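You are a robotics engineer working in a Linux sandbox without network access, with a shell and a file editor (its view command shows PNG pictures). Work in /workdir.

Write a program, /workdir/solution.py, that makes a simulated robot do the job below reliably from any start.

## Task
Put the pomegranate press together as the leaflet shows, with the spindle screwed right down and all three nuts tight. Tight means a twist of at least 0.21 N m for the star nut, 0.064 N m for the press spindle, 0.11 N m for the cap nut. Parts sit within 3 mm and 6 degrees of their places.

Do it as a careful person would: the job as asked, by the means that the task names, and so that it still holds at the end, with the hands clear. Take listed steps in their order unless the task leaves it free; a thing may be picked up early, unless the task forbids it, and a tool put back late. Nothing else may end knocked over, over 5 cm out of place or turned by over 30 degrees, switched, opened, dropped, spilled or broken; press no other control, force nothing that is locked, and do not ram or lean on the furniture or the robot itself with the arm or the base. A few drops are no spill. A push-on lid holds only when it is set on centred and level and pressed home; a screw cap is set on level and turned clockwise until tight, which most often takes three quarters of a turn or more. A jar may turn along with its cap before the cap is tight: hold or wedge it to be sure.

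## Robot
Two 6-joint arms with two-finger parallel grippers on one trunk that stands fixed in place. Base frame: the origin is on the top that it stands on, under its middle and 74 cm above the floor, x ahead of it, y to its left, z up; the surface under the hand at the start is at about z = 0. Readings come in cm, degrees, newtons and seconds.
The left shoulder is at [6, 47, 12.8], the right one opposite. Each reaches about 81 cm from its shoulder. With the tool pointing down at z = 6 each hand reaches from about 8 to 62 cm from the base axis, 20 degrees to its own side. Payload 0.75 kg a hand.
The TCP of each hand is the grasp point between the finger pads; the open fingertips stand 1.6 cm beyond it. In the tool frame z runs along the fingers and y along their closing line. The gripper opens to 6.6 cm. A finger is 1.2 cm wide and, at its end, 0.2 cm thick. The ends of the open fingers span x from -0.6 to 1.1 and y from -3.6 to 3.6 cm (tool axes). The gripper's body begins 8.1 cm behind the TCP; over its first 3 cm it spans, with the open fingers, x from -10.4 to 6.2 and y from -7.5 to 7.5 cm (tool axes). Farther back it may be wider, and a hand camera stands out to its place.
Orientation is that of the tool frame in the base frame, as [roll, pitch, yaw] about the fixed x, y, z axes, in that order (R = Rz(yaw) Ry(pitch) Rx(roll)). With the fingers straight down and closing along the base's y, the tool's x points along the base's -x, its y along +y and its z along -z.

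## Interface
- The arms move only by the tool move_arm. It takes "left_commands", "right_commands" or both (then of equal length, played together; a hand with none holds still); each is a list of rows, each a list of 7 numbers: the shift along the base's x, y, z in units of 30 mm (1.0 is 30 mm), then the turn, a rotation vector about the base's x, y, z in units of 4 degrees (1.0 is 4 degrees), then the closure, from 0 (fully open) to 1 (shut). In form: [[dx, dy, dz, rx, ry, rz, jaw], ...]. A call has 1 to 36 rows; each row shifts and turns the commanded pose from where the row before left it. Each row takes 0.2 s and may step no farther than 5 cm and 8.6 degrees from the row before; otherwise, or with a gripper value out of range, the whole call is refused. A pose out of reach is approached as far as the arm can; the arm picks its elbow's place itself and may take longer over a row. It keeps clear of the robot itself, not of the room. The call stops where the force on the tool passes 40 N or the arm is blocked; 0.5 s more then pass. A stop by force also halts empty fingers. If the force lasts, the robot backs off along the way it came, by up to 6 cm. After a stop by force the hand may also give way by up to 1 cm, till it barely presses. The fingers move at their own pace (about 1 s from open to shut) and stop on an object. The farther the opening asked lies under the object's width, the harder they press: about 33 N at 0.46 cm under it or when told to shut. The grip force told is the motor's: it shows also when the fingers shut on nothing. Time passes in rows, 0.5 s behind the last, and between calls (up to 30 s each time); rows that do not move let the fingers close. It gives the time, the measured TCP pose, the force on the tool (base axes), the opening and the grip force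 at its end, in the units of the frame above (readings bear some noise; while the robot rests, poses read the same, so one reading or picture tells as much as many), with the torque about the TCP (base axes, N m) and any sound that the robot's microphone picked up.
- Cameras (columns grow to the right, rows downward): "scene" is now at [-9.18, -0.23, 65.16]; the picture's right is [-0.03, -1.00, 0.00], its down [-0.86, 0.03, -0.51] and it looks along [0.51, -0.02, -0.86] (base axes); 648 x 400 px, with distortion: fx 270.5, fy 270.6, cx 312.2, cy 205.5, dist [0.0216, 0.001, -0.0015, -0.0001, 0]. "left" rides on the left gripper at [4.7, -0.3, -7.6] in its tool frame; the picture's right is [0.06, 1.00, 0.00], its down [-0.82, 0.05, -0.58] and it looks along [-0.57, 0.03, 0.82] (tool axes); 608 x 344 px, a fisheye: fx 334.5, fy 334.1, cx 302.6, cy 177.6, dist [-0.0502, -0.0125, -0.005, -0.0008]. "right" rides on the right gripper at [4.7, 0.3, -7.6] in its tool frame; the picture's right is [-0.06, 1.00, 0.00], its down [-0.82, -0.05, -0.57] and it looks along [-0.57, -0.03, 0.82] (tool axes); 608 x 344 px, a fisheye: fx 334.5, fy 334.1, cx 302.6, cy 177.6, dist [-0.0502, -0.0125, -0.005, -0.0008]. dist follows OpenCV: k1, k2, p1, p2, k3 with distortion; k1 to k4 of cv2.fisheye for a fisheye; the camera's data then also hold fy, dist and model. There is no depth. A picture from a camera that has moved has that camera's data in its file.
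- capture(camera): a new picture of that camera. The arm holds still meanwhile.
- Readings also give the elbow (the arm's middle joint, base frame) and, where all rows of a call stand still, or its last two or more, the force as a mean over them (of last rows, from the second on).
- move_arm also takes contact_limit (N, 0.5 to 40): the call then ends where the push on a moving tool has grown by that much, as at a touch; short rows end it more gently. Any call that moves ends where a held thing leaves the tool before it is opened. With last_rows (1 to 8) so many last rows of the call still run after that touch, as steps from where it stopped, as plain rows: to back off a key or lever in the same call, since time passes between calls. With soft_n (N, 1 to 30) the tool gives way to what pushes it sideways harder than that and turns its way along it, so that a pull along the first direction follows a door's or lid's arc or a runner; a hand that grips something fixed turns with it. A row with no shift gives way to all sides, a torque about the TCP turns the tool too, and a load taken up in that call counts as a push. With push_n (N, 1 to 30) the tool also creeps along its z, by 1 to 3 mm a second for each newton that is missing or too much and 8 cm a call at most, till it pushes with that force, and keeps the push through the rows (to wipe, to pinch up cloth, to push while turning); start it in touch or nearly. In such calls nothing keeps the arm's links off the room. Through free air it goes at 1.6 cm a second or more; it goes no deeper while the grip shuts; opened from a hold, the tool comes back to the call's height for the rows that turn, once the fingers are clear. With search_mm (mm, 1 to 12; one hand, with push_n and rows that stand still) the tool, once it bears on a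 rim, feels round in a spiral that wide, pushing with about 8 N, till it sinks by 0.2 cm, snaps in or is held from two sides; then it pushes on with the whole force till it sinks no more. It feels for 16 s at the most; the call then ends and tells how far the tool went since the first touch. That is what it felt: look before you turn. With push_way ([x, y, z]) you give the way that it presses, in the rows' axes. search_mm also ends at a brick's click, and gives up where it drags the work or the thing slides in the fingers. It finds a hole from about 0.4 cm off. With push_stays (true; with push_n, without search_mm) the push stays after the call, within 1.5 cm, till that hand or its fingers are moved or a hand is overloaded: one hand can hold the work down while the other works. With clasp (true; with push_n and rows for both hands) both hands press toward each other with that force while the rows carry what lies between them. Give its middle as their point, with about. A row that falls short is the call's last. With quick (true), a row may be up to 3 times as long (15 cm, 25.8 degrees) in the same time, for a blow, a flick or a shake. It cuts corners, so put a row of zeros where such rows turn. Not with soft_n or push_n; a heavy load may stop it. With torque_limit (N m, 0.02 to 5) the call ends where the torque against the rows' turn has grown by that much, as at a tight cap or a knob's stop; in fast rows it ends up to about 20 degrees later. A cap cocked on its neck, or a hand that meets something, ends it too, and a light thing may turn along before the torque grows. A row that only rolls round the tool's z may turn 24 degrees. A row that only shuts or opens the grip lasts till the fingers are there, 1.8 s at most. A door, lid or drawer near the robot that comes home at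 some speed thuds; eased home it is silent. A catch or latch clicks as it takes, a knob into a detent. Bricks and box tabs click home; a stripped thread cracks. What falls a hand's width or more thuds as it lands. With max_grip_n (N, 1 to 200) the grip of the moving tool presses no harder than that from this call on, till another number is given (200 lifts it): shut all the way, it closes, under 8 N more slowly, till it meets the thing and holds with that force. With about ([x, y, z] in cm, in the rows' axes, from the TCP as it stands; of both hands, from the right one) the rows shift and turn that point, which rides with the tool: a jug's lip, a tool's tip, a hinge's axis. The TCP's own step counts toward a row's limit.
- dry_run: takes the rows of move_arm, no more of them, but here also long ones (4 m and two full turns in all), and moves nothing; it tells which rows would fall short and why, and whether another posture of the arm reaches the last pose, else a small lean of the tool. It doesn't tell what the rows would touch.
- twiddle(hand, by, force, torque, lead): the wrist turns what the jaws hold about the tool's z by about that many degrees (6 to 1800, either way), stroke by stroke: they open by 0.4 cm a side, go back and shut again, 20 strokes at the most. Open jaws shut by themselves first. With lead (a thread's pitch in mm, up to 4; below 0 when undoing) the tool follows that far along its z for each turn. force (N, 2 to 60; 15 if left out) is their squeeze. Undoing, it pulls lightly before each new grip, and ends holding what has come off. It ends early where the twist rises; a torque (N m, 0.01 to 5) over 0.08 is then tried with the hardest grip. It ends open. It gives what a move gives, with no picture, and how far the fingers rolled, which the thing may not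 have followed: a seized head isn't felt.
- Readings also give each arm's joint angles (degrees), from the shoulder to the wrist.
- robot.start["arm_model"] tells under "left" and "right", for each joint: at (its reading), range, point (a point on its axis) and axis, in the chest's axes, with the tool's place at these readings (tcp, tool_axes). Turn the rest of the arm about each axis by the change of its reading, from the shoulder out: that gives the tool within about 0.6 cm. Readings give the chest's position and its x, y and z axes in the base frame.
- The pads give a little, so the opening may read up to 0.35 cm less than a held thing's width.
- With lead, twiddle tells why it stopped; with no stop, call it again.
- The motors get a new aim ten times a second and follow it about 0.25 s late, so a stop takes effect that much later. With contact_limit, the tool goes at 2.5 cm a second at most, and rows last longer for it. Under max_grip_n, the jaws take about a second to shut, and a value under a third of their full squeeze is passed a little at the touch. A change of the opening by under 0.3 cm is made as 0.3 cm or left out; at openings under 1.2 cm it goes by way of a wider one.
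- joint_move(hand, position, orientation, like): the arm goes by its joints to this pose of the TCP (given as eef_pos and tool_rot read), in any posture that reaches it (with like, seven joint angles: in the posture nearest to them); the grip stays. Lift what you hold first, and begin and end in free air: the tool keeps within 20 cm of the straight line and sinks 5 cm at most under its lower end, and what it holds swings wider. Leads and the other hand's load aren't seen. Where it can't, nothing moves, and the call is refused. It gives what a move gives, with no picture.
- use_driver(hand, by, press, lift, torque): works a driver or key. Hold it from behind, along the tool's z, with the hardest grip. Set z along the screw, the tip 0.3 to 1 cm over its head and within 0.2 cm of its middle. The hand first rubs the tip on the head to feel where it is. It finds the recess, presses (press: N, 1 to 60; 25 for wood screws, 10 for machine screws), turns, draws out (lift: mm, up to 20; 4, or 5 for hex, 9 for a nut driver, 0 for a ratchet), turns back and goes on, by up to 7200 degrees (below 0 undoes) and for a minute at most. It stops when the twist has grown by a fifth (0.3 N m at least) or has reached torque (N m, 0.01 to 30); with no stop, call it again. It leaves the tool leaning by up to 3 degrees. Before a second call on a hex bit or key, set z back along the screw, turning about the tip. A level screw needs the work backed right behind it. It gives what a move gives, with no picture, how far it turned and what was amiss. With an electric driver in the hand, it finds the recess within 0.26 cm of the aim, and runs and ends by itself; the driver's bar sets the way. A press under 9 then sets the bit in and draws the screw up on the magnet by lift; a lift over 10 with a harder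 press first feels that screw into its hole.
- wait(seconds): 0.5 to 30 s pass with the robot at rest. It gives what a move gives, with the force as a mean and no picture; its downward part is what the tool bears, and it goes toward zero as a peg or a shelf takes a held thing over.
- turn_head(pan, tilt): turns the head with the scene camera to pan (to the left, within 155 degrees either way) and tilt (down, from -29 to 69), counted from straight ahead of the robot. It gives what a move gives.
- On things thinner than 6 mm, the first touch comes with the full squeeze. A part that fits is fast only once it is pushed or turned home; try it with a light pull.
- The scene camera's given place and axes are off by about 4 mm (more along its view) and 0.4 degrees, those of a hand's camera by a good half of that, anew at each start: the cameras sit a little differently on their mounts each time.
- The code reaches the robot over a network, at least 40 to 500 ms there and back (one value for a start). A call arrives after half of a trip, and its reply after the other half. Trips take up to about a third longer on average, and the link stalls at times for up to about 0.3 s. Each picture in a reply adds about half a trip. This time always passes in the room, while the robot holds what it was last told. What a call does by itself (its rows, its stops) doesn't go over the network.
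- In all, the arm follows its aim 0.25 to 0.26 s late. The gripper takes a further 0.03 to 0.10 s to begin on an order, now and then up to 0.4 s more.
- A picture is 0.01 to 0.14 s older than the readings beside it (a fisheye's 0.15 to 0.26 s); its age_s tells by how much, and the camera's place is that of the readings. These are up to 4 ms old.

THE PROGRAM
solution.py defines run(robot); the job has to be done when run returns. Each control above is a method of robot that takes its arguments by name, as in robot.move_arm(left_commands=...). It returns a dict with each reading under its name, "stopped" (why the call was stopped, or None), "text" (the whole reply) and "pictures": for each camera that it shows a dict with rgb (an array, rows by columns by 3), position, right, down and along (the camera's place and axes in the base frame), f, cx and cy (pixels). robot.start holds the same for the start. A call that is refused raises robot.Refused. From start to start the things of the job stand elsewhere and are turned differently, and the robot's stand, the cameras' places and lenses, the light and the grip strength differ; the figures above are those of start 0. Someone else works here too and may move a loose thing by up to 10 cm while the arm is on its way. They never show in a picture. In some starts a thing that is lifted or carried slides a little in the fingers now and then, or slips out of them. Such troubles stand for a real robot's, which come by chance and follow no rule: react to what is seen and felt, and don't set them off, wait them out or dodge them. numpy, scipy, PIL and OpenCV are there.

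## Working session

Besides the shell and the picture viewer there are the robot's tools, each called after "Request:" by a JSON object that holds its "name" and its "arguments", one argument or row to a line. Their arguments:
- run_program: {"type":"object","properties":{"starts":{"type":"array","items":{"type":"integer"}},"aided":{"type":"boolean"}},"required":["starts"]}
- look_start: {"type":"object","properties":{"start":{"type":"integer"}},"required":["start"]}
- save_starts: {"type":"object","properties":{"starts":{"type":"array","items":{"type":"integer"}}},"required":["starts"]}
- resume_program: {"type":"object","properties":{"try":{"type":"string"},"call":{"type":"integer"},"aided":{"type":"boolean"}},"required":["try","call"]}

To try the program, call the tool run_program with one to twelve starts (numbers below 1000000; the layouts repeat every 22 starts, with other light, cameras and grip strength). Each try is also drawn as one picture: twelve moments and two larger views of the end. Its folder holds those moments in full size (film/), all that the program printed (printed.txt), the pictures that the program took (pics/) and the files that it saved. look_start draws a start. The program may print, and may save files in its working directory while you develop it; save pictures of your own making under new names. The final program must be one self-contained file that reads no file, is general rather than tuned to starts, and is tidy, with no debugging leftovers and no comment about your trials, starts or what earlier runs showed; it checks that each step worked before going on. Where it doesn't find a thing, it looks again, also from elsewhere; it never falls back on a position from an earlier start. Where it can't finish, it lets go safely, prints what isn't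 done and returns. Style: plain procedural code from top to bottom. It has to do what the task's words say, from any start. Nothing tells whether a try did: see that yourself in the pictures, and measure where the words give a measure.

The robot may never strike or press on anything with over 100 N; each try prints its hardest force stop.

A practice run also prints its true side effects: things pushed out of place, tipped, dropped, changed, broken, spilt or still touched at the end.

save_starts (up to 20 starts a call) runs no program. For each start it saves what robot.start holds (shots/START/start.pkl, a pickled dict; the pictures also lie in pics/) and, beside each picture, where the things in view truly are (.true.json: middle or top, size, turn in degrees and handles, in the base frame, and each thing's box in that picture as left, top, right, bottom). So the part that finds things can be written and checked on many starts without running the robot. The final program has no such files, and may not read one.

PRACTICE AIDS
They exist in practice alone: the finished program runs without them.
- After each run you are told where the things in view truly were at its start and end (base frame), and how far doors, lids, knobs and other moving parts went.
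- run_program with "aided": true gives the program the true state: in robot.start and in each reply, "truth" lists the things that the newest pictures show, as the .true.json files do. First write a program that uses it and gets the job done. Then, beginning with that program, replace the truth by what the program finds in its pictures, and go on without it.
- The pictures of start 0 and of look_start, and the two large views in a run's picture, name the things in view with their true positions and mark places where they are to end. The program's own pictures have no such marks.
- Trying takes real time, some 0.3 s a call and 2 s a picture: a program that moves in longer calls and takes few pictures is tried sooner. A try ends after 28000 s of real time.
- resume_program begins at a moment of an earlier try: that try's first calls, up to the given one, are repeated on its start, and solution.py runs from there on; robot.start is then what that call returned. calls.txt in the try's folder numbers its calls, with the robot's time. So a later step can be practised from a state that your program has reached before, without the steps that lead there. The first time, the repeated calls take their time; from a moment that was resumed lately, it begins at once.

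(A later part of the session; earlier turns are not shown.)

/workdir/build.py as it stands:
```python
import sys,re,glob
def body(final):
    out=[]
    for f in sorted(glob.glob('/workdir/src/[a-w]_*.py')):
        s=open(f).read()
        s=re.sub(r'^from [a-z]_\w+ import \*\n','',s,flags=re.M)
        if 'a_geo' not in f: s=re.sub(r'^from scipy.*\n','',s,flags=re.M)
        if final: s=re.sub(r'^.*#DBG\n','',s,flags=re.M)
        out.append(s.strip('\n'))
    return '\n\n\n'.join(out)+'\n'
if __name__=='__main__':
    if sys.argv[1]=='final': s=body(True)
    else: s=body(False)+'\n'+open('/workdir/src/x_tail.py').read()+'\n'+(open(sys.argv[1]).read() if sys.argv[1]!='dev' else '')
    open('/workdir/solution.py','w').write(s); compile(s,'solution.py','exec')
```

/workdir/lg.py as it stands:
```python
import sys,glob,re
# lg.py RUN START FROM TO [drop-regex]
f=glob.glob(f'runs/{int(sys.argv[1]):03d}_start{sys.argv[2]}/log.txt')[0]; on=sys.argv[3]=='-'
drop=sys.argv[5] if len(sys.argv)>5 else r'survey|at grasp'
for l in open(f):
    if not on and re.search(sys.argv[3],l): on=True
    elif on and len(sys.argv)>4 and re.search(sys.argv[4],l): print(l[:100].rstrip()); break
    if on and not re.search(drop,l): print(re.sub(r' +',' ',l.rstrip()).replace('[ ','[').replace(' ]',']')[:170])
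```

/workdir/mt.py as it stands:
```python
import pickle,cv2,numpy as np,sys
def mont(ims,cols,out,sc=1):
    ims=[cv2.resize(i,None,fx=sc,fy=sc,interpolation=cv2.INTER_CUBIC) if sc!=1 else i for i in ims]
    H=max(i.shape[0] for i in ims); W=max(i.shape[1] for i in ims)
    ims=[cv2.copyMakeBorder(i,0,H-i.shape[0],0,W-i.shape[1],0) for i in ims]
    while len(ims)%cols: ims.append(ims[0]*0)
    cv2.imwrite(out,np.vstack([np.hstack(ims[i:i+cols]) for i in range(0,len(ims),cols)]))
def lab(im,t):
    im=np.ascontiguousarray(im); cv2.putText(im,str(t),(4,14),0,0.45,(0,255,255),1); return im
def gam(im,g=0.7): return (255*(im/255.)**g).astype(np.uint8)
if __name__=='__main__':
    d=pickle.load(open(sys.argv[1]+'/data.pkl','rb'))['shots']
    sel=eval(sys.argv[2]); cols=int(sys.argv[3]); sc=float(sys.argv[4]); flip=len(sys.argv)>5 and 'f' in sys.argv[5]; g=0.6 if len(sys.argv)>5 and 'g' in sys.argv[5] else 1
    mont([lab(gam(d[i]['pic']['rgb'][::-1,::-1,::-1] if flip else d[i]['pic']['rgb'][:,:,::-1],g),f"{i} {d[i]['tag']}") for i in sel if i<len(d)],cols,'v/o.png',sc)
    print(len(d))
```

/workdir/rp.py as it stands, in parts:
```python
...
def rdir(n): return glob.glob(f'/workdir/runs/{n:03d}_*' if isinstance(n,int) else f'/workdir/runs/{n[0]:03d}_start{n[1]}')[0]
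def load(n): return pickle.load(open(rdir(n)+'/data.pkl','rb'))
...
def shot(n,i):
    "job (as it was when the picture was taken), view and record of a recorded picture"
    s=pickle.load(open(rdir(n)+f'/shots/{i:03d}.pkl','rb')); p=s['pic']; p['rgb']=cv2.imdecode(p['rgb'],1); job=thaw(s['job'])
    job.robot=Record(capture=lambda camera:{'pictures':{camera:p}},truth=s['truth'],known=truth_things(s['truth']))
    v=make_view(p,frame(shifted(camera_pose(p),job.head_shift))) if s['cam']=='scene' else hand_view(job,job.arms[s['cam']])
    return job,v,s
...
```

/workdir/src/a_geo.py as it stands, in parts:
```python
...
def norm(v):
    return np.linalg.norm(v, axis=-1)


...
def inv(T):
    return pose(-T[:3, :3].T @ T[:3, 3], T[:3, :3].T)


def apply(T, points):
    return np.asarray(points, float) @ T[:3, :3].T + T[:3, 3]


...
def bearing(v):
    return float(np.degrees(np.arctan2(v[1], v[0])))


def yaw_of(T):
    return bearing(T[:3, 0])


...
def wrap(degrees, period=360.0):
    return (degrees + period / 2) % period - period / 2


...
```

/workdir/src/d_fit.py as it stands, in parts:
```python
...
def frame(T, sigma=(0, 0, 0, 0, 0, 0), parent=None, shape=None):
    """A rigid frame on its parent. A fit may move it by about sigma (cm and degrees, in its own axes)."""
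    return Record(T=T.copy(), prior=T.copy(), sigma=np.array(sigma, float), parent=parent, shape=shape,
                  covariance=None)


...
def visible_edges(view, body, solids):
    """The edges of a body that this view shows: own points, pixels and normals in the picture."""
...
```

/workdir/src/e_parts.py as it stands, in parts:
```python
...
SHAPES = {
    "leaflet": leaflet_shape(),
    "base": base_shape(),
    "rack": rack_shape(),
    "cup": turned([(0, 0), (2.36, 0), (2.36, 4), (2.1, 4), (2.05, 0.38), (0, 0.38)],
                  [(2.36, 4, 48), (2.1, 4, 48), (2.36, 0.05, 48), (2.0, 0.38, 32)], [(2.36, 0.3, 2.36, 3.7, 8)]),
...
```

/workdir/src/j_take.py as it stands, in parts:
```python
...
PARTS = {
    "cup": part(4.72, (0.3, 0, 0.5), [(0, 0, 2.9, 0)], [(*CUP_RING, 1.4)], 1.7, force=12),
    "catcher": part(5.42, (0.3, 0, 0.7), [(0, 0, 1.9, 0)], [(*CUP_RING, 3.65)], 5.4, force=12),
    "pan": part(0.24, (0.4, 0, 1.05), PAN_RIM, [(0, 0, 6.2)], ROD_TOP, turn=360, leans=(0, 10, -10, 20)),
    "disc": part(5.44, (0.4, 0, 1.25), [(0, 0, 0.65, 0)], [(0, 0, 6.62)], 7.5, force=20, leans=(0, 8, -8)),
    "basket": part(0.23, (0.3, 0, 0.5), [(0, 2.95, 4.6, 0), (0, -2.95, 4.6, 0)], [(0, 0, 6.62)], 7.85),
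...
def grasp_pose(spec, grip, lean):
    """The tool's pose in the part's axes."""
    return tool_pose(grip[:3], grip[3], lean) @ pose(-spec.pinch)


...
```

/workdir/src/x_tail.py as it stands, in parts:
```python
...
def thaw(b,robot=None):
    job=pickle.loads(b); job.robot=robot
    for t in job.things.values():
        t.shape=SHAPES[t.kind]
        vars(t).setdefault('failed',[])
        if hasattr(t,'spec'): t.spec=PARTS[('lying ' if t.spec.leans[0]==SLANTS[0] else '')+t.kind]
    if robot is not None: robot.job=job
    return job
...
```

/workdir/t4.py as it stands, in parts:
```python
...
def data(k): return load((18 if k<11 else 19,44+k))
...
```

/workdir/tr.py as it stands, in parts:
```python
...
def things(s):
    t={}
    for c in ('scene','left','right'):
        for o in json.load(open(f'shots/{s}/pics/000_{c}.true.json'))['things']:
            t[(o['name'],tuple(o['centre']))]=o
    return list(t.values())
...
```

View /workdir/v/o.png

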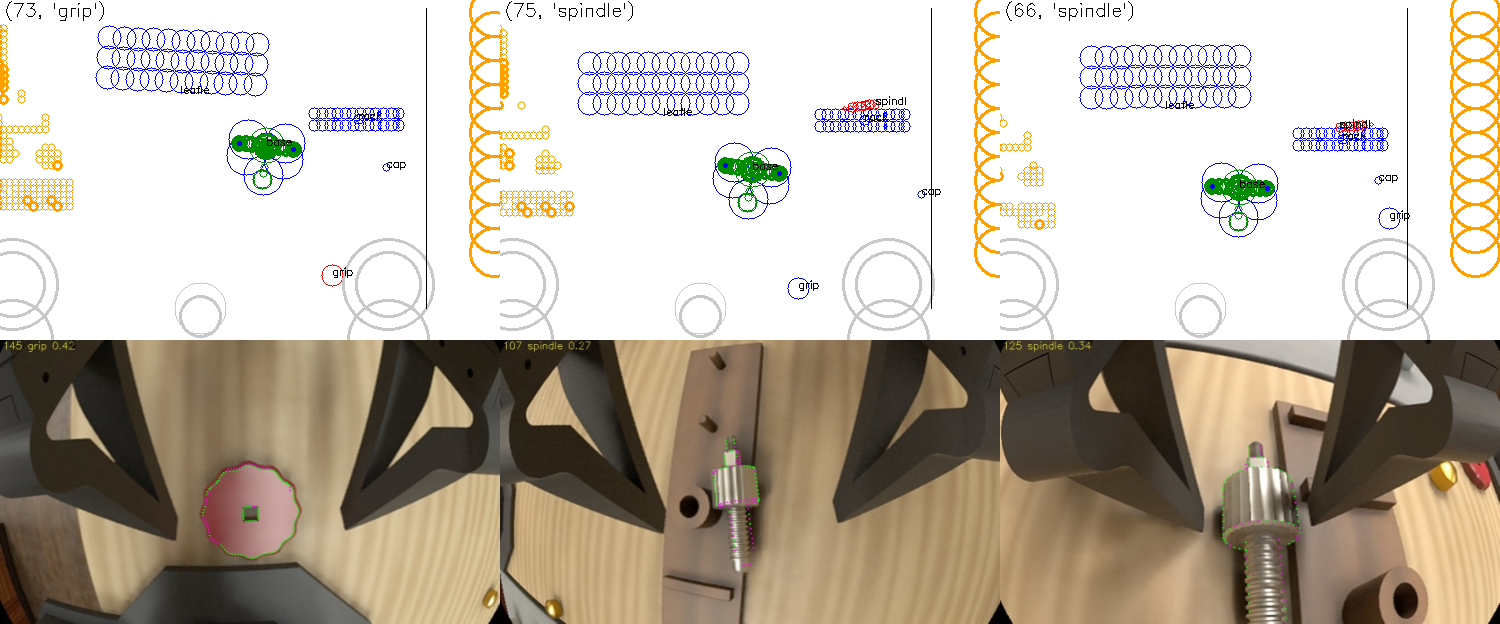

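```bash
cd /workdir && python - <<'E'
from rp import *
L=load((21,66))['log']
for j in range(984,994):
    n,kw,r=L[j]
    if 'right_eef_pos' in r and n=='move_arm':
        rows=np.array(kw['right_commands'])
        print(j+1,len(rows),'jaw',round(rows[-1,6],2),r['right_eef_pos'],r['right_tool_rot'],r['right_finger_gap'],r['right_finger_force'],r['right_force'],r['stopped'],r['time'])
    else: print(j+1,n)
import t4
for k in range(22):
    o=[o for o in t4.tr.things(k)+[o for s in t4.data(k)['shots'] for o in s['truth']] if o['name']=='press spindle'][0]
    j=thaw(open(f'v/job{k}.pkl','rb').read()); R=j.things['rack'].T
    print(k,o['centre'],o['tilt'],o['yaw'],'in rack',apply(inv(R),o['centre']).round(1),round(wrap(o['yaw']-90-yaw_of(R))),'rack',R[:2,3].round())
for s in (66,68,70,73,75,81):
    for f in sorted(glob.glob(rdir((21,s))+'/shots/0[01]*.pkl')):
        t=[o for o in pickle.load(open(f,'rb'))['truth'] if o['name']=='press spindle']
        if t: print(s,s%22,t[0]['centre'],t[0]['yaw']); break
E
```

```text
985 5 jaw 0.39 [46.1, -39.14, 5.24] [-164.0, -1.6, 89.1] 4.0 0.0 [2.0, 0.6, -2.5] None 1852.8
986 capture
987 10 jaw 0.39 [46.19, -39.21, 2.45] [-164.1, -1.1, 89.8] 4.0 0.0 [2.3, -0.2, -3.9] None 1855.8
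988 capture
989 2 jaw 1.0 [46.19, -39.19, 2.62] [-164.2, -1.2, 89.7] 2.48 32.7 [2.3, 0.2, -0.6] None 1857.5
990 2 jaw 1.0 [46.2, -39.19, 2.65] [-164.3, -1.2, 89.7] 2.48 33.0 [1.9, 0.7, -0.5] None 1858.6
991 9 jaw 1.0 [46.39, -39.21, 7.15] [-166.8, -1.6, 89.9] 0.0 25.6 [-0.6, -0.5, 0.3] stopped in row 9 (right hand): the held thing left the tool; the commanded pose is now the measured one 1861.2
992 2 jaw 0.82 [46.37, -39.14, 7.16] [-166.8, -1.8, 89.9] 1.19 0.1 [-0.6, 0.6, -0.3] None 1862.4
993 joint_move
994 22 jaw 0.82 [26.39, -53.1, 28.05] [178.1, 2.1, 161.1] 1.19 0.0 [-1.5, 0.7, -2.2] None 1868.5
0 [45.8, -38.2, 1.3] 90 1.0 in rack [3.8 4.9 1.3] 1 rack [ 41. -34.]
1 [50.5, -45.6, 1.4] 92 2.0 in rack [7.5 4.2 1.4] -2 rack [ 46. -38.]
2 [49.2, -46.9, 1.3] 90 -19.0 in rack [-8.5  7.8  1.3] -19 rack [ 41. -55.]
3 [63.5, -28.9, 1.3] 90 54.0 in rack [-11.   18.    1.3] 54 rack [ 45. -40.]
4 [56.6, -45.1, 1.3] 90 -55.0 in rack [5.7 9.9 1.3] -55 rack [ 47. -39.]
5 [53.0, -31.6, 1.3] 90 144.0 in rack [ 0.  -5.6  1.3] 165 rack [ 58. -34.]
6 [54.9, -39.5, 1.3] 90 -81.0 in rack [-5.2  7.8  1.3] -81 rack [ 47. -45.]
7 [55.7, -35.4, 1.3] 90 -59.0 in rack [-4.3  8.8  1.3] -59 rack [ 47. -40.]
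8 [49.9, -35.1, 1.3] 90 -173.0 in rack [0.3 9.2 1.3] -173 rack [ 41. -35.]
9 [50.7, -41.0, 2.1] 90 -94.0 in rack [-0.1  1.5  2.1] -95 rack [ 49. -41.]
10 [46.5, -40.0, 4.9] 0 -90.0 in rack [-0.5  0.3  4.9] -89 rack [ 46. -40.]
11 [65.3, -25.8, 1.3] 90 54.0 in rack [-15.6  18.1   1.3] 55 rack [ 47. -41.]
12 [44.6, -34.9, 2.1] 90 152.0 in rack [-0.6  2.6  2.1] 151 rack [ 42. -36.]
13 [60.7, -38.1, 1.3] 90 119.0 in rack [ 2.3 13.6  1.3] 120 rack [ 47. -35.]
14 [52.3, -35.4, 1.3] 90 46.0 in rack [-4.3  5.   1.3] 46 rack [ 47. -40.]
15 [41.4, -35.0, 4.9] 0 -90.0 in rack [ 0.4 -0.9  4.9] -90 rack [ 42. -35.]
16 [52.9, -29.9, 1.3] 92 -44.0 in rack [2.2 4.1 1.3] -44 rack [ 49. -28.]
17 [49.6, -40.7, 4.9] 0 -96.0 in rack [ 0.1 -0.1  4.9] -90 rack [ 50. -41.]
18 [61.0, -32.8, 1.3] 90 -10.0 in rack [-2.1 14.6  1.3] -10 rack [ 46. -35.]
19 [47.6, -29.8, 1.3] 90 -119.0 in rack [-5.2  5.8  1.3] -120 rack [ 42. -35.]
20 [60.0, -32.7, 1.3] 90 -177.0 in rack [-2.3 12.4  1.3] -176 rack [ 48. -35.]
21 [49.2, -46.8, 1.3] 90 93.0 in rack [7.4 7.5 1.3] 93 rack [ 42. -39.]
66 0 [45.8, -38.2, 1.3] 1.0
68 2 [49.2, -46.9, 1.3] -19.0
70 4 [56.6, -45.1, 1.3] -55.0
73 7 [55.7, -35.4, 1.3] -59.0
75 9 [50.7, -41.0, 2.1] -94.0
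81 15 [41.4, -35.0, 4.9] -90.0
```

```bash
cd /workdir && for s in 66 68 70 73 75 81 83; do echo "#### $s"; python lg.py 21 $s '== catcher' '== pan' 'survey|at grasp|look|calib|grasp|gap|down [0-8]\.. 0 |down -' | sed -E 's/\[[-0-9., ]*\]$//' | tr '\n' ';' | cut -c1-640; echo; done; python - <<'E'
from rp import *
job,v,s=shot((21,76),39); arm=job.arms['right']; sp=PARTS['pan']
for g in sp.grips:
    out=[]
    for lean in sp.leans:
        b=frame(arm.hand.T@inv(grasp_pose(sp,g,lean)),shape=SHAPES['pan']); e=visible_edges(v,b,[b]); r=norm(e.points[:,:2])
        out.append((int(((e.points[:,0]>4.8)).sum()),int((e.points[:,0]<-4.8).sum()),int((e.points[:,1]<-4.8).sum())))
    print(round(bearing(g[:2])),round(wrap(g[3]-bearing(g[:2]))),out)
E
```

```text
#### 66
== catcher call 83 shot 23 t=197.5; handover left 0.32 ; line up 0.32 0.51 ; est-true (mid) [0.04 -0.19 0.04] tilt 0.4 1.0 yaw 1.1; down 12.1 0.13 12.71 [0.09 0.03] ; down 12.1 0.22 12.62 [0.01 0.09] ; down 12.1 0.35 12.32 [0.16 -0.05] ; down 11.4 0 11.56 [0.2 0.03] ; down 10.5 0.16 10.67 [0.15 -0.01] ; seated 0.47 [-0.08 -0.01 0.01] 0.4 | true [0.1 0.08 6.2] tilt 0 yaw 0 base ;== pan call 178 shot 42 t=424.2;

#### 68
== catcher call 92 shot 23 t=238.2;Trouble: the pan is not where it was seen.; line up 0.37 0.37 ; est-true (mid) [0.05 -0.13 -0.02] tilt 0.4 1.0 yaw -1.0; down 12.1 0.13 12.12 [-0.04 0.08] ; down 11.4 0 11.52 [-0.04 0.07] ; down 10.5 0.16 10.63 [-0.14 -0.05] ; seated 0.49 [0.13 0.06 -0.05] 0.3 | true [0.04 0.04 6.2] tilt 0 yaw 0 base ;== pan call 144 shot 34 t=362.5;

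#### 70
== catcher call 89 shot 23 t=192.2; handover left 2.85 ; line up 0.46 0.36 ; est-true (mid) [0.02 0.05 -0.03] tilt 0.5 1.0 yaw -0.0; down 12.1 0.13 11.76 [0.02 -0.1] ; down 11.4 0 11.03 [0.05 -0.11] ; down 10.5 0.16 10.2 [0.07 -0.13] ; seated 0.51 [0.04 -0.16 -0.] 0.6 | true [0.04 -0.02 6.2] tilt 0 yaw -0 base ;== pan call 172 shot 42 t=372.0;

#### 73
== catcher call 87 shot 23 t=221.4; line up 0.34 0.43 ; est-true (mid) [0.07 -0.21 0.05] tilt 0.7 1.0 yaw -0.7; down 12.1 0.13 12.1 [0.17 0.] ; down 11.4 0 11.57 [0.2 0.04] ; down 10.5 0.16 10.84 [0.31 -0.15] ; down 8.9 0.22 10.74 [0.38 -0.18] ; down 8.9 0.35 10.64 [0.25 -0.12] ; down 8.9 0.55 9.23 [-0.14 0.08] ; seated 0.34 [0.25 -0.02 0.01] 0.3 | true [0.1 0.09 6.2] tilt 0 yaw 0 base ;== pan call 129 shot 30 t=337.6;

#### 75
== catcher call 91 shot 25 t=211.6; line up 0.28 0.5 ; est-true (mid) [0.06 -0.06 -0.12] tilt 1.9 2.0 yaw 1.4; down 12.1 0.13 12.88 [-0.1 -0.17] ; down 12.1 0.22 12.55 [0.2 -0.16] ; down 12.1 0.35 12.38 [0.14 -0.16] ; down 11.4 0 11.57 [0.12 -0.11] ; down 10.5 0.16 10.73 [0.13 -0.14] ; seated 0.4 [-0.14 0.02 -0.01] 0.7 | true [-0.08 -0.01 6.2] tilt 0 yaw -0 base ;== pan call 133 shot 32 t=318.2;

#### 81
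== catcher call 86 shot 23 t=208.7; handover left 2.84 ; line up 0.33 0.31 ; est-true (mid) [-0.07 0.1 -0.01] tilt 0.1 1.0 yaw 2.0; down 12.1 0.13 12.05 [0.03 -0.07] ; down 11.4 0 11.55 [0.02 -0.11] ; down 10.5 0.16 10.37 [0.04 -0.12] ; seated 0.48 [-0.02 0.15 -0.06] 0.3 | true [-0.09 0. 6.2] tilt 0 yaw -1 base ;== pan call 169 shot 42 t=401.5;

#### 83
== catcher call 105 shot 25 t=257.5; handover left 2.88 ; line up 0.41 0.42 ; est-true (mid) [0.09 -0.04 -0.09] tilt 0.2 0.0 yaw -2.4; down 12.1 0.13 11.88 [-0.1 0.14] ; down 11.4 0 11.44 [-0.14 0.13] ; down 10.5 0.16 10.5 [-0.14 0.14] ; seated 0.56 [0.11 0.16 -0.02] 0.3 | true [-0.03 -0.02 6.2] tilt 0 yaw 1 base ;== pan call 192 shot 44 t=465.7;

30 -90 [(3, 38, 0), (3, 32, 0), (4, 43, 0), (3, 22, 0)]
30 90 [(26, 4, 5), (26, 5, 6), (30, 2, 4), (28, 11, 6)]
60 -90 [(20, 10, 0), (18, 8, 0), (21, 12, 0), (12, 5, 2)]
60 90 [(0, 0, 26), (0, 0, 20), (1, 0, 31), (0, 0, 16)]
90 -90 [(0, 0, 36), (0, 0, 35), (0, 0, 36), (0, 1, 33)]
90 90 [(0, 0, 36), (0, 0, 36), (0, 0, 36), (0, 0, 34)]
120 -90 [(0, 1, 36), (0, 0, 28), (0, 1, 37), (0, 1, 21)]
120 90 [(3, 11, 0), (3, 11, 0), (2, 13, 0), (3, 9, 7)]
150 -90 [(2, 24, 19), (5, 22, 19), (0, 26, 22), (7, 25, 14)]
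150 90 [(28, 4, 0), (18, 3, 0), (34, 4, 0), (11, 3, 0)]
-150 -90 [(38, 3, 0), (32, 3, 0), (43, 4, 0), (22, 3, 2)]
-150 90 [(4, 26, 6), (5, 26, 5), (2, 30, 7), (11, 28, 3)]
-30 -90 [(24, 2, 9), (22, 5, 9), (26, 0, 9), (25, 7, 7)]
-30 90 [(4, 28, 0), (3, 18, 0), (4, 34, 0), (3, 11, 0)]
```

```bash
cd /workdir && wc -l src/*.py && cat src/j_take.py
```

```text
   148 src/a_geo.py
   119 src/b_solid.py
    66 src/c_arm.py
   149 src/d_fit.py
   166 src/e_parts.py
   158 src/f_room.py
   198 src/g_move.py
   161 src/h_look.py
   297 src/i_find.py
   179 src/j_take.py
   252 src/k_put.py
   125 src/l_move.py
   156 src/m_run.py
    89 src/x_bot.py
    93 src/x_cal.py
    12 src/x_cam.py
    46 src/x_dev.py
    33 src/x_kin.py
    92 src/x_tail.py
    33 src/x_view.py
  2572 total
from i_find import *
# ---------------------------------------------------------------- how each part is held and where it goes


def part(width, pinch, grips, seats, entry, turn=15, force=200, opening=2.0, leans=(0, 10, 20, 30, 40, -10, -20), lift=1.5,
         slack=0.0, holder="base", torque=0.0):
    """width: across the fingers; pinch: the point between the pads that does the gripping; grips: (x, y, z, azimuth) on
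    the part; seats: its places on the holder; entry: the height at which it meets its guide; turn: its symmetry;
    slack: how far over its seat it may be let go; torque: the twist that a screwed part is given."""
    return Record(width=width, pinch=np.array(pinch, float), grips=grips, seats=seats, entry=entry, turn=turn, force=force,
                  opening=min(width + opening, FULL_GAP), leans=leans, lift=lift, slack=slack, holder=holder, torque=torque)


def on_rods(z):
    return [(x, 0, z) for x in RODS]


PAN_RIM = [(*xy, 1.2, bearing(xy) + side) for xy in circle(4.56, 12)[[1, 2, 3, 4, 5, 7, 11]] for side in (-90, 90)]
SLANTS = (-45, 45, -35, 35, -55, 55, 65, -65)
PARTS = {
    "cup": part(4.72, (0.3, 0, 0.5), [(0, 0, 2.9, 0)], [(*CUP_RING, 1.4)], 1.7, force=12),
    "catcher": part(5.42, (0.3, 0, 0.7), [(0, 0, 1.9, 0)], [(*CUP_RING, 3.65)], 5.4, force=12),
    "pan": part(0.24, (0.4, 0, 1.05), PAN_RIM, [(0, 0, 6.2)], ROD_TOP, turn=360, leans=(0, 10, -10, 20)),
    "disc": part(5.44, (0.4, 0, 1.25), [(0, 0, 0.65, 0)], [(0, 0, 6.62)], 7.5, force=20, leans=(0, 8, -8)),
    "basket": part(0.23, (0.3, 0, 0.5), [(0, 2.95, 4.6, 0), (0, -2.95, 4.6, 0)], [(0, 0, 6.62)], 7.85),
    "plunger": part(1.6, (0.3, 0, 0.5), [(0, 0, 5.0, 0)], [(0, 0, 7.82)], 12.15, force=20),
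    "tube": part(1.6, (0.3, 0, 0.5), [(0, 0, 5.2, 0), (0, 0, 7.5, 0)], on_rods(6.62), ROD_TOP, lift=3.5),
    "bar": part(3.18, (0.3, 0, 0.7), [(x, 0, 1.3, 0) for x in (0, -3, 3)], [(0, 0, 15.72)], ROD_TOP, turn=180),
    "washer": part(1.6, (0.45, 0, 1.3), [(0, 0, 0.1, 0)], on_rods(17.5), ROD_TOP, opening=1.2, slack=1.1),
    "star": part(3.0, (0, 0, 0.9), [(0, 0, 1.05, 90)], on_rods(17.7), ROD_TOP, turn=60, force=20, leans=(0,), torque=0.32),
    "spindle": part(2.6, (0, 0, 0.7), [(0, 0, 5.3, 0)], [(0, 0, 13.8)], 17.5, leans=(0,), lift=3.5, torque=0.14),
    "grip": part(5.6, (0.3, 0, 1.25), [(0, 0, 0.65, 0)], [(0, 0, 19.8)], 22.0, turn=30, force=20, leans=(0,)),
    "cap": part(2.2, (0.05, 0, 1.15), [(0, 0, 0.85, 0)], [(0, 0, 21.0)], 22.0, leans=(0,), torque=0.2),
    "lying spindle": part(2.6, (0.4, 0, 1.25), [(0, 0, 4.9, 0)], RACK_PLACES["spindle"], 3.0, opening=1.4,
                          leans=SLANTS, lift=2.5, slack=0.3, holder="rack"),
    "lying tube": part(1.6, (0.3, 0, 1.15), [(0, 0, 5.2, 0)], on_rods(6.62), ROD_TOP, leans=SLANTS, lift=2.5),
}
HOVER = 1.8


def set_goal(job, thing):
    """Chooses how the part is to be held and where it goes next, by how it stands now."""
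    thing.lying = tilt_of(world(thing)) > 45
    thing.spec = PARTS["lying " * thing.lying + thing.kind]
    thing.holder, thing.seat = job.things[thing.spec.holder], thing.spec.seats[thing.number % len(thing.spec.seats)]
    thing.depth = thing.spec.entry - thing.seat[2]


# ---------------------------------------------------------------- taking parts up


def grasp_pose(spec, grip, lean):
    """The tool's pose in the part's axes."""
    return tool_pose(grip[:3], grip[3], lean) @ pose(-spec.pinch)


def ease(arm, room, poses):
    """How comfortable a set of tool poses is: below zero if one of them is blocked or out of reach."""
    if poses[0][2, 2] > -0.3 or apply(poses[0], room.hand[:, :3])[:, 2].min() < 0.22:
        return -9.0
    angles = [motor_angles(arm, T) for T in poses]
    if not all(within_limits(q, 1.5) for q in angles):
        return -9.0
    slack = min(np.minimum(q - JOINT_LOW, JOINT_HIGH - q).min() for q in angles)
    gap = min(clearance(room, T) for T in poses)
    return gap + 0.1 if gap < 0.3 else min(gap, 1.5) + min(slack, 15) / 15 + 0.5 - max(abs(q[3]) for q in angles) / 180


def best_of(choices):
    return max(choices, key=lambda choice: choice[0], default=(-9, None))


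def pick_choices(job, arm, thing, grasp, place=None):
    """The tool's poses that take the part with this grasp, where it is or at another place."""
    room = surroundings(job, arm, [thing], thing.spec.opening, load=False)
    poses = [(world(thing) if place is None else place) @ spin(turn) @ grasp for turn in range(0, 360, thing.spec.turn)]
    failures = lambda T: sum(norm(as_six(inv(T) @ failed) / (3, 3, 3, 25, 25, 40)) < 1 for failed in thing.failed)
    return [(ease(arm, room, [T, raised(T, 3), raised(T, 6)]) * 0.5 ** failures(T), T) for T in poses]


def seat_choices(job, arm, thing, grasp):
    """The tool's poses that have the part on its seat with this grasp."""
    ignore = [other for other in with_parts(job, thing.holder) if other.kind == "pan"] + [thing]
    room = surroundings(job, arm, ignore, thing.spec.opening, load=False)
    heights = np.linspace(1, thing.depth + HOVER, 4)
    turns = range(0, 360, thing.spec.turn if is_keyed(thing) else 15)
    poses = [thing.holder.T @ pose(thing.seat) @ spin(turn) @ grasp for turn in turns]
    return [(ease(arm, room, [raised(T, h) for h in heights]), T) for T in poses]


def is_keyed(thing):
    return thing.kind in ("pan", "bar")


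def choose_grasp(job, arm, thing, place=None):
    """The tool's pose that takes the part so that it can be put on its seat."""
    spec, choices = thing.spec, []
    for rank, lean in enumerate(spec.leans):
        for order, grip in enumerate(spec.grips):
            grasp = grasp_pose(spec, grip, lean)
            score, T = best_of(pick_choices(job, arm, thing, grasp, place))
            if score > 0:
                score = min(score, best_of(seat_choices(job, arm, thing, grasp))[0])
                choices.append((score * 0.9 ** rank * 0.99 ** order, T))
        if best_of(choices)[0] > 3 * 0.9 ** (rank + 1):
            break
    return best_of(choices)


def neighbours(job, thing):
    centre = world(thing)[:3, 3]
    return [other for other in job.things.values() if other is not thing and other.seen
            and norm(world(other)[:3, 3] - centre) < 25]


def measure_loose(job, arm, thing, radius, turns=(0,)):
    """Fits a loose part to a new picture; it counts as lost if it isn't there."""
    view, others = hand_view(job, arm), neighbours(job, thing)
    match, T = match_on_table(view, thing, thing.T, others, radius, turns)
    colour = colour_match(view, thing.kind, T, others, job.edge)
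    print('  look', round(match, 2), round(colour, 2), (T - thing.T)[:3, 3], round(wrap(yaw_of(T) - yaw_of(thing.T))))  #DBG
    if match < (0.19 if radius > 1 else 0.12) or match * colour < 0.03:
        thing.not_at.append(thing.T[:3, 3])
        thing.seen, thing.racked = False, thing.racked and len(thing.not_at) < 2
        raise Trouble(f"the {thing.name} is not where it was seen")
    thing.T = T


def look_closely(job, arm, thing, T):
    """Measures the part from a pose like the one that is to take it."""
    set_gap(job, arm, FULL_GAP)
    size = np.ptp(apply(thing.T, thing.shape.corners), axis=0).max()
    bring_camera(job, arm, middle_of(thing.shape, thing.T), 13 + 0.5 * size, T @ nod(max(0, 125 - tilt_of(T @ arm.mount))))
    round_part = thing.kind in ROUND and tilt_of(thing.T) < 20
    measure_loose(job, arm, thing, 2.8, (0,) if round_part else ANY_TURN.get(thing.kind, (-10, -5, 0, 5, 10)))


def take(job, arm, thing, T):
    """Looks at the part, grips it with the tool at about this pose, and lifts it."""
    spec, grasp = thing.spec, inv(thing.T) @ T
    look_closely(job, arm, thing, T)
    score, T = best_of([(score - 0.02 * norm(rotvec(other @ inv(T))), other)
                        for score, other in pick_choices(job, arm, thing, grasp) if score > -0.1])
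    if T is None:
        raise Trouble(f"the {thing.name} can't be taken that way")
    thing.failed.append(T)
    grasp, before = inv(thing.T) @ T, thing.T
    set_gap(job, arm, spec.opening)
    top = apply(thing.T, thing.shape.corners)[:, 2].max()
    above = raised(T, max(top + 2.6 - T[2, 3], 2))
    approach(job, arm, above)
    settle(job, arm, above, tolerance=0.2)
    measure_loose(job, arm, thing, 0.8)
    T = raised(thing.T @ grasp, (before - thing.T)[2, 3] / 2)
    slide(job, arm, T, 0.5)
    settle(job, arm, T, spec.pinch, 0.12)
    measure_loose(job, arm, thing, 0.4)
    print('  at grasp', (inv(hand_pose(arm)) @ thing.T - inv(grasp))[:3, 3], miss(arm, T))  #DBG
    if norm(miss(arm, T, spec.pinch)[:3]) > 0.6:
        raise Trouble(f"the hand does not get to the {thing.name}")
    pinch(job, arm, thing, grasp)
    thing.failed.pop()
    thing.not_at.clear()
    rise(job, arm, spec.lift)


def pinch(job, arm, thing, grasp):
    """Shuts the fingers, which draws the part into the middle between them."""
    spec = thing.spec
    held = inv(hand_pose(arm)) @ world(thing)
    held[1, 3] -= apply(held @ grasp, spec.pinch)[1]
    set_gap(job, arm, 0, spec.force)
    print('  gap', arm.gap, job.reply[arm.side + '_finger_force'])  #DBG
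    if not max(spec.width - 0.45, 0.1) < arm.gap < spec.width + 0.45:
        set_gap(job, arm, spec.opening)
        raise Trouble(f"the fingers did not close on the {thing.name}")
    thing.parent, thing.racked = frame(pose(spec.pinch), parent=arm.hand), False
    thing.T = pose(-spec.pinch) @ held
    arm.load, arm.load_gap = thing, arm.gap
```

```bash
cd /workdir && cat src/k_put.py
```

```text
from j_take import *
# ---------------------------------------------------------------- putting parts on


def measure_held(job, arm, view, radius):
    hold = arm.load.parent
    hold.prior, hold.sigma = hold.T, np.array([0.2, 0.1, 0.2, 1.5, 3, 3])
    match = search(view, hold, [arm.load], [], radius)
    hold.sigma = np.zeros(6)
    return match


def measure_holder(job, arm, view, holder, radius):
    holder.prior = holder.T = flat(*holder.T[:2, 3], 0, yaw_of(holder.T))
    holder.sigma = np.array([radius, radius, 0.12, 0.25, 0.25, 2 * radius])
    match = search(view, holder, with_parts(job, holder), [arm.load] if arm.load else [], radius)
    holder.sigma = np.zeros(6)
    return match


def turn_on_seat(thing):
    turn = yaw_of(inv(thing.holder.T) @ world(thing))
    return round(turn / thing.spec.turn) * thing.spec.turn if is_keyed(thing) else turn


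def lined_up(arm):
    """The tool's pose that has the held part on its seat, with the least turn from how it is now."""
    thing = arm.load
    return thing.holder.T @ flat(*thing.seat, turn_on_seat(thing)) @ inv(in_hand(arm))


def height_over(arm, T):
    """How far the held part is above the place that it has with the tool at T."""
    return -miss(arm, T, in_hand(arm)[:3, 3])[2]


def let_go(job, arm):
    thing = arm.load
    relax(job, arm)
    thing.T, thing.parent, arm.load = flat(*thing.seat, turn_on_seat(thing)), thing.holder, None
    set_gap(job, arm, thing.spec.opening - 0.8)


def wiggle(job, arm, start, end, radius, twist=0.0):
    """Goes from one pose to another close by while the wrist swings the held part round in a rosette."""
    point, t = in_hand(arm)[:3, 3], np.linspace(0, 1, 32)
    swing = radius * np.sin(np.pi * t) ** 0.7
    offsets = np.c_[swing * np.cos(7.5 * np.pi * t), swing * np.sin(7.5 * np.pi * t), twist * np.sin(4 * np.pi * t)]
    J = np.array([-miss(arm, hand_pose(arm), point, arm.q + 0.1 * np.eye(6)[j])[[0, 1, 5]] for j in (3, 4, 5)]).T / 0.1
    path = arm.q + np.linspace(fine_step(arm, start, point), fine_step(arm, end, point), 32)
    path[:, 3:] += np.clip(np.linalg.solve(J, offsets.T).T, -20, 20)
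    follow(job, arm, list(path), free=False)


def lower(job, arm, T, height, first_radius=0.0):
    """Takes the held part down to a height over its place, feeling round where it catches. False if it stays caught."""
    for radius in (first_radius, 0.22, 0.35, 0.55):
        if radius:
            twist = is_keyed(arm.load) * 7 * radius
            wiggle(job, arm, raised(T, height_over(arm, T) - 0.05), raised(T, height), radius, twist)
        else:
            slide(job, arm, raised(T, height), 0.4, free=False)
        print('   down', round(height, 2), radius, round(height_over(arm, T), 2), miss(arm, T, in_hand(arm)[:3, 3])[:2], job.reply[arm.side + '_force'])  #DBG
        if height_over(arm, T) < max(height, -0.05) + 0.45:
            return True
    return False


def carry_over(job, arm, wrist=None):
    """Brings the held part over its seat, if asked with the wrist's roll near some angle."""
    thing = arm.load
    choices = [(score - (0 if wrist is None else abs(motor_angles(arm, T)[5] - wrist) / 60), T)
               for score, T in seat_choices(job, arm, thing, inv(in_hand(arm))) if score > -0.2]
    room = surroundings(job, arm)
    for _, T in sorted(choices, key=lambda choice: -choice[0])[:6]:
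        if plan(arm, room, raised(T, thing.depth + HOVER), 0.9):
            return travel(job, arm, raised(T, thing.depth + HOVER))
    raise Trouble(f"the {thing.name} can't be brought to its place")


def look_past_load(job, arm, view):
    """A picture from a little aside, where the held part hides less of its holder."""
    holder, here, room = arm.load.holder, hand_pose(arm), surroundings(job, arm)
    shifts = [shift for shift in lattice((-9, 9), (-9, 9), (0, 0), 3) if ease(arm, room, [shifted(here, shift)]) > 0.5]
    shown = lambda shift: len(visible_edges(view, frame(shifted(holder.T, -shift), shape=holder.shape), [arm.load]).index)
    slide(job, arm, shifted(here, max(shifts, key=lambda shift: shown(shift) - 5 * norm(shift), default=0)))
    return hand_view(job, arm)


def line_up(job, arm):
    """Brings the held part just over its guide. Gives the tool's pose with the part on its seat."""
    thing = arm.load
    hides_holder = thing.kind == "pan"
    view = hand_view(job, arm)
    held = measure_held(job, arm, view, 0.7)
    holder = measure_holder(job, arm, look_past_load(job, arm, view) if hides_holder else view, thing.holder, 0.8)
    print('  line up', round(held, 2), round(holder, 2), as_six(thing.parent.T))  #DBG
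    if min(held, holder) < 0.15:
        raise Trouble(f"the {thing.name} or its place is not seen as it should be")
    if hides_holder:
        slide(job, arm, raised(lined_up(arm), thing.depth + HOVER))
    slide(job, arm, raised(lined_up(arm), thing.depth + 0.6), 0.5)
    view = hand_view(job, arm)
    measure_held(job, arm, view, 0.25)
    if not hides_holder:
        measure_holder(job, arm, view, thing.holder, 0.25)
    debug_truth(job, arm)  #DBG
    T = lined_up(arm)
    settle(job, arm, raised(T, thing.depth + 0.3), in_hand(arm)[:3, 3])
    return T


def stages(thing, down_to):
    """Heights over the seat by which the part is lowered, each with the swing that eases it past an edge there."""
    last, steps = down_to - 0.3, [(thing.depth - 0.7, 0.13)]
    if thing.spec.entry == ROD_TOP:
        steps += [(THREAD_END + 0.3 - thing.seat[2], 0), (THREAD_END - 0.6 - thing.seat[2], 0.16)]
    steps += [(height, 0) for height in np.arange(steps[-1][0] - 1.6, last + 0.5, -1.6)]
    steps = [step for step in steps if step[0] > last + 0.05]
    return steps + [(last, 0 if steps else 0.13)]


def enter(job, arm, down_to):
    """Threads the held part onto its guide and lowers it to this height over its seat. Gives the seated pose."""
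    thing = arm.load
    for _ in range(3):
        T = line_up(job, arm)
        if all(lower(job, arm, T, *stage) for stage in stages(thing, down_to)):
            return T
        rise(job, arm, thing.depth + HOVER - height_over(arm, T))
    raise Trouble(f"the {thing.name} does not go into its place")


def measure_seated(job, arm, thing, view, turns=(0,)):
    """Fits the holder and a part on it to a picture. Gives the match and how far the part is off its seat."""
    thing.parent = None
    measure_holder(job, arm, view, thing.holder, 0.4)
    turn = 0 if thing.kind in ROUND else 10
    thing.parent, thing.prior, thing.sigma = thing.holder, thing.T, np.array([0.1, 0.1, 0.4, 1, 1, turn])
    match = search(view, thing, [thing], neighbours(job, thing), 0.5, turns)
    thing.sigma = np.zeros(6)
    return match, thing.T[:3, 3] - thing.seat


def check_seated(job, arm, thing):
    seated = thing.T
    view = hand_view(job, arm)
    match, off = measure_seated(job, arm, thing, view, ANY_TURN.get(thing.kind, (0,)))
    print('  seated', round(match, 2), off, round(tilt_of(thing.T), 1), truly(job, thing))  #DBG
    thing.T = flat(*thing.seat, yaw_of(seated if is_keyed(thing) else thing.T))


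def put_on(job, arm):
    thing = arm.load
    carry_over(job, arm)
    enter(job, arm, thing.spec.slack)
    let_go(job, arm)
    rise(job, arm, 3)
    check_seated(job, arm, thing)


def key_on(job, arm):
    """Lowers the grip onto the spindle's square and turns it there till it drops over it."""
    thing = arm.load
    carry_over(job, arm, wrist=-60)
    T = enter(job, arm, 1.35)
    for _ in range(14):
        if height_over(arm, T) < 0.85:
            break
        turned_on = T @ in_hand(arm) @ spin(-12) @ inv(in_hand(arm))
        wiggle(job, arm, raised(T, 0.8), raised(turned_on, 0.7), 0.12)
        T = turned_on
        print('   keying', round(height_over(arm, T), 2), round(miss(arm, T)[5], 1), job.reply[arm.side + '_ft_torque'][2])  #DBG
    T = lined_up(arm)
    if not lower(job, arm, T, -0.3):
        raise Trouble("the grip does not go over the square")
    let_go(job, arm)
    rise(job, arm, 3)
    check_seated(job, arm, thing)


# ---------------------------------------------------------------- screwing

STROKE = 150.0


def twist_of(job, arm):
    """The torque against screwing in."""
    return -float(np.dot(job.reply[arm.side + "_ft_torque"], hand_pose(arm)[:3, 2]))


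def bear_down(job, arm, depth):
    follow(job, arm, [motor_angles(arm, raised(hand_pose(arm), -depth))], free=False)


def regrip(job, arm, thing, grasp):
    """Opens the fingers, turns them back and centres them on the part. Gives its height over its seat."""
    set_gap(job, arm, thing.spec.width + 1.1)
    relax(job, arm)
    roll(job, arm, -60 * int((arm.q[5] + STROKE + 10) / 60))
    match, off = measure_seated(job, arm, thing, hand_view(job, arm), ANY_TURN.get(thing.kind, (0,)))
    print('   regrip', round(match, 2), off, truly(job, thing))  #DBG
    thing.T = flat(*thing.seat[:2], thing.seat[2] + off[2], yaw_of(thing.T))
    T = world(thing) @ spin(yaw_of(inv(world(thing)) @ hand_pose(arm) @ inv(grasp))) @ grasp
    settle(job, arm, T, thing.spec.pinch, 0.1)
    return off[2]


def tighten(job, arm, torque):
    """Turns on in small steps, bearing down so that the base stays put. True once the torque is reached."""
    set_gap(job, arm, 0)
    bear_down(job, arm, 0.8)
    log = []  #DBG
    while arm.q[5] < STROKE + 10 and twist_of(job, arm) < torque:
        roll(job, arm, 3)
        log.append((round(arm.q[5], 1), round(twist_of(job, arm), 2)))  #DBG
    print('   tighten', np.array(log).T, job.reply[arm.side + '_force'], job.reply.get('sound'))  #DBG
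    return twist_of(job, arm) >= torque


def screw_on(job, arm):
    thing, spec = arm.load, arm.load.spec
    carry_over(job, arm, wrist=-STROKE + 15)
    T = line_up(job, arm)
    wiggle(job, arm, raised(T, thing.depth + 0.3), raised(T, thing.depth - 0.6), 0.12)
    print('   wiggled', round(height_over(arm, T) - thing.depth, 2))  #DBG
    wiggle(job, arm, raised(T, thing.depth - 0.8), raised(T, thing.depth - 1.1), 0.2)
    print('   wiggled', round(height_over(arm, T) - thing.depth, 2))  #DBG
    roll(job, arm, STROKE - arm.q[5], 12)
    height = height_over(arm, T)
    print('   first stroke', round(height - thing.depth, 2), twist_of(job, arm), job.reply[arm.side + '_force'])  #DBG
    if height > thing.depth - 0.2:
        raise Trouble(f"the {thing.name} does not take the thread")
    thing.T, thing.parent, arm.load = flat(*thing.seat[:2], thing.seat[2] + height, turn_on_seat(thing)), thing.holder, None
    grasp = grasp_pose(spec, spec.grips[0], 0)
    near_end = False
    for _ in range(40):
        regrip(job, arm, thing, grasp)
        if not near_end:
            set_gap(job, arm, 0, 12)
            bear_down(job, arm, 0.3)
            near_end = not roll(job, arm, STROKE - arm.q[5], torque_limit=0.08)
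            print('   stroke', round(arm.q[5]), arm.gap, twist_of(job, arm), job.reply[arm.side + '_force'], job.reply['stopped'])  #DBG
        if near_end and tighten(job, arm, spec.torque):
            break
        near_end = near_end and twist_of(job, arm) > 0.08
    else:
        raise Trouble(f"the {thing.name} does not get tight")
    relax(job, arm)
    set_gap(job, arm, spec.opening)
    rise(job, arm, 3)
    check_seated(job, arm, thing)
```

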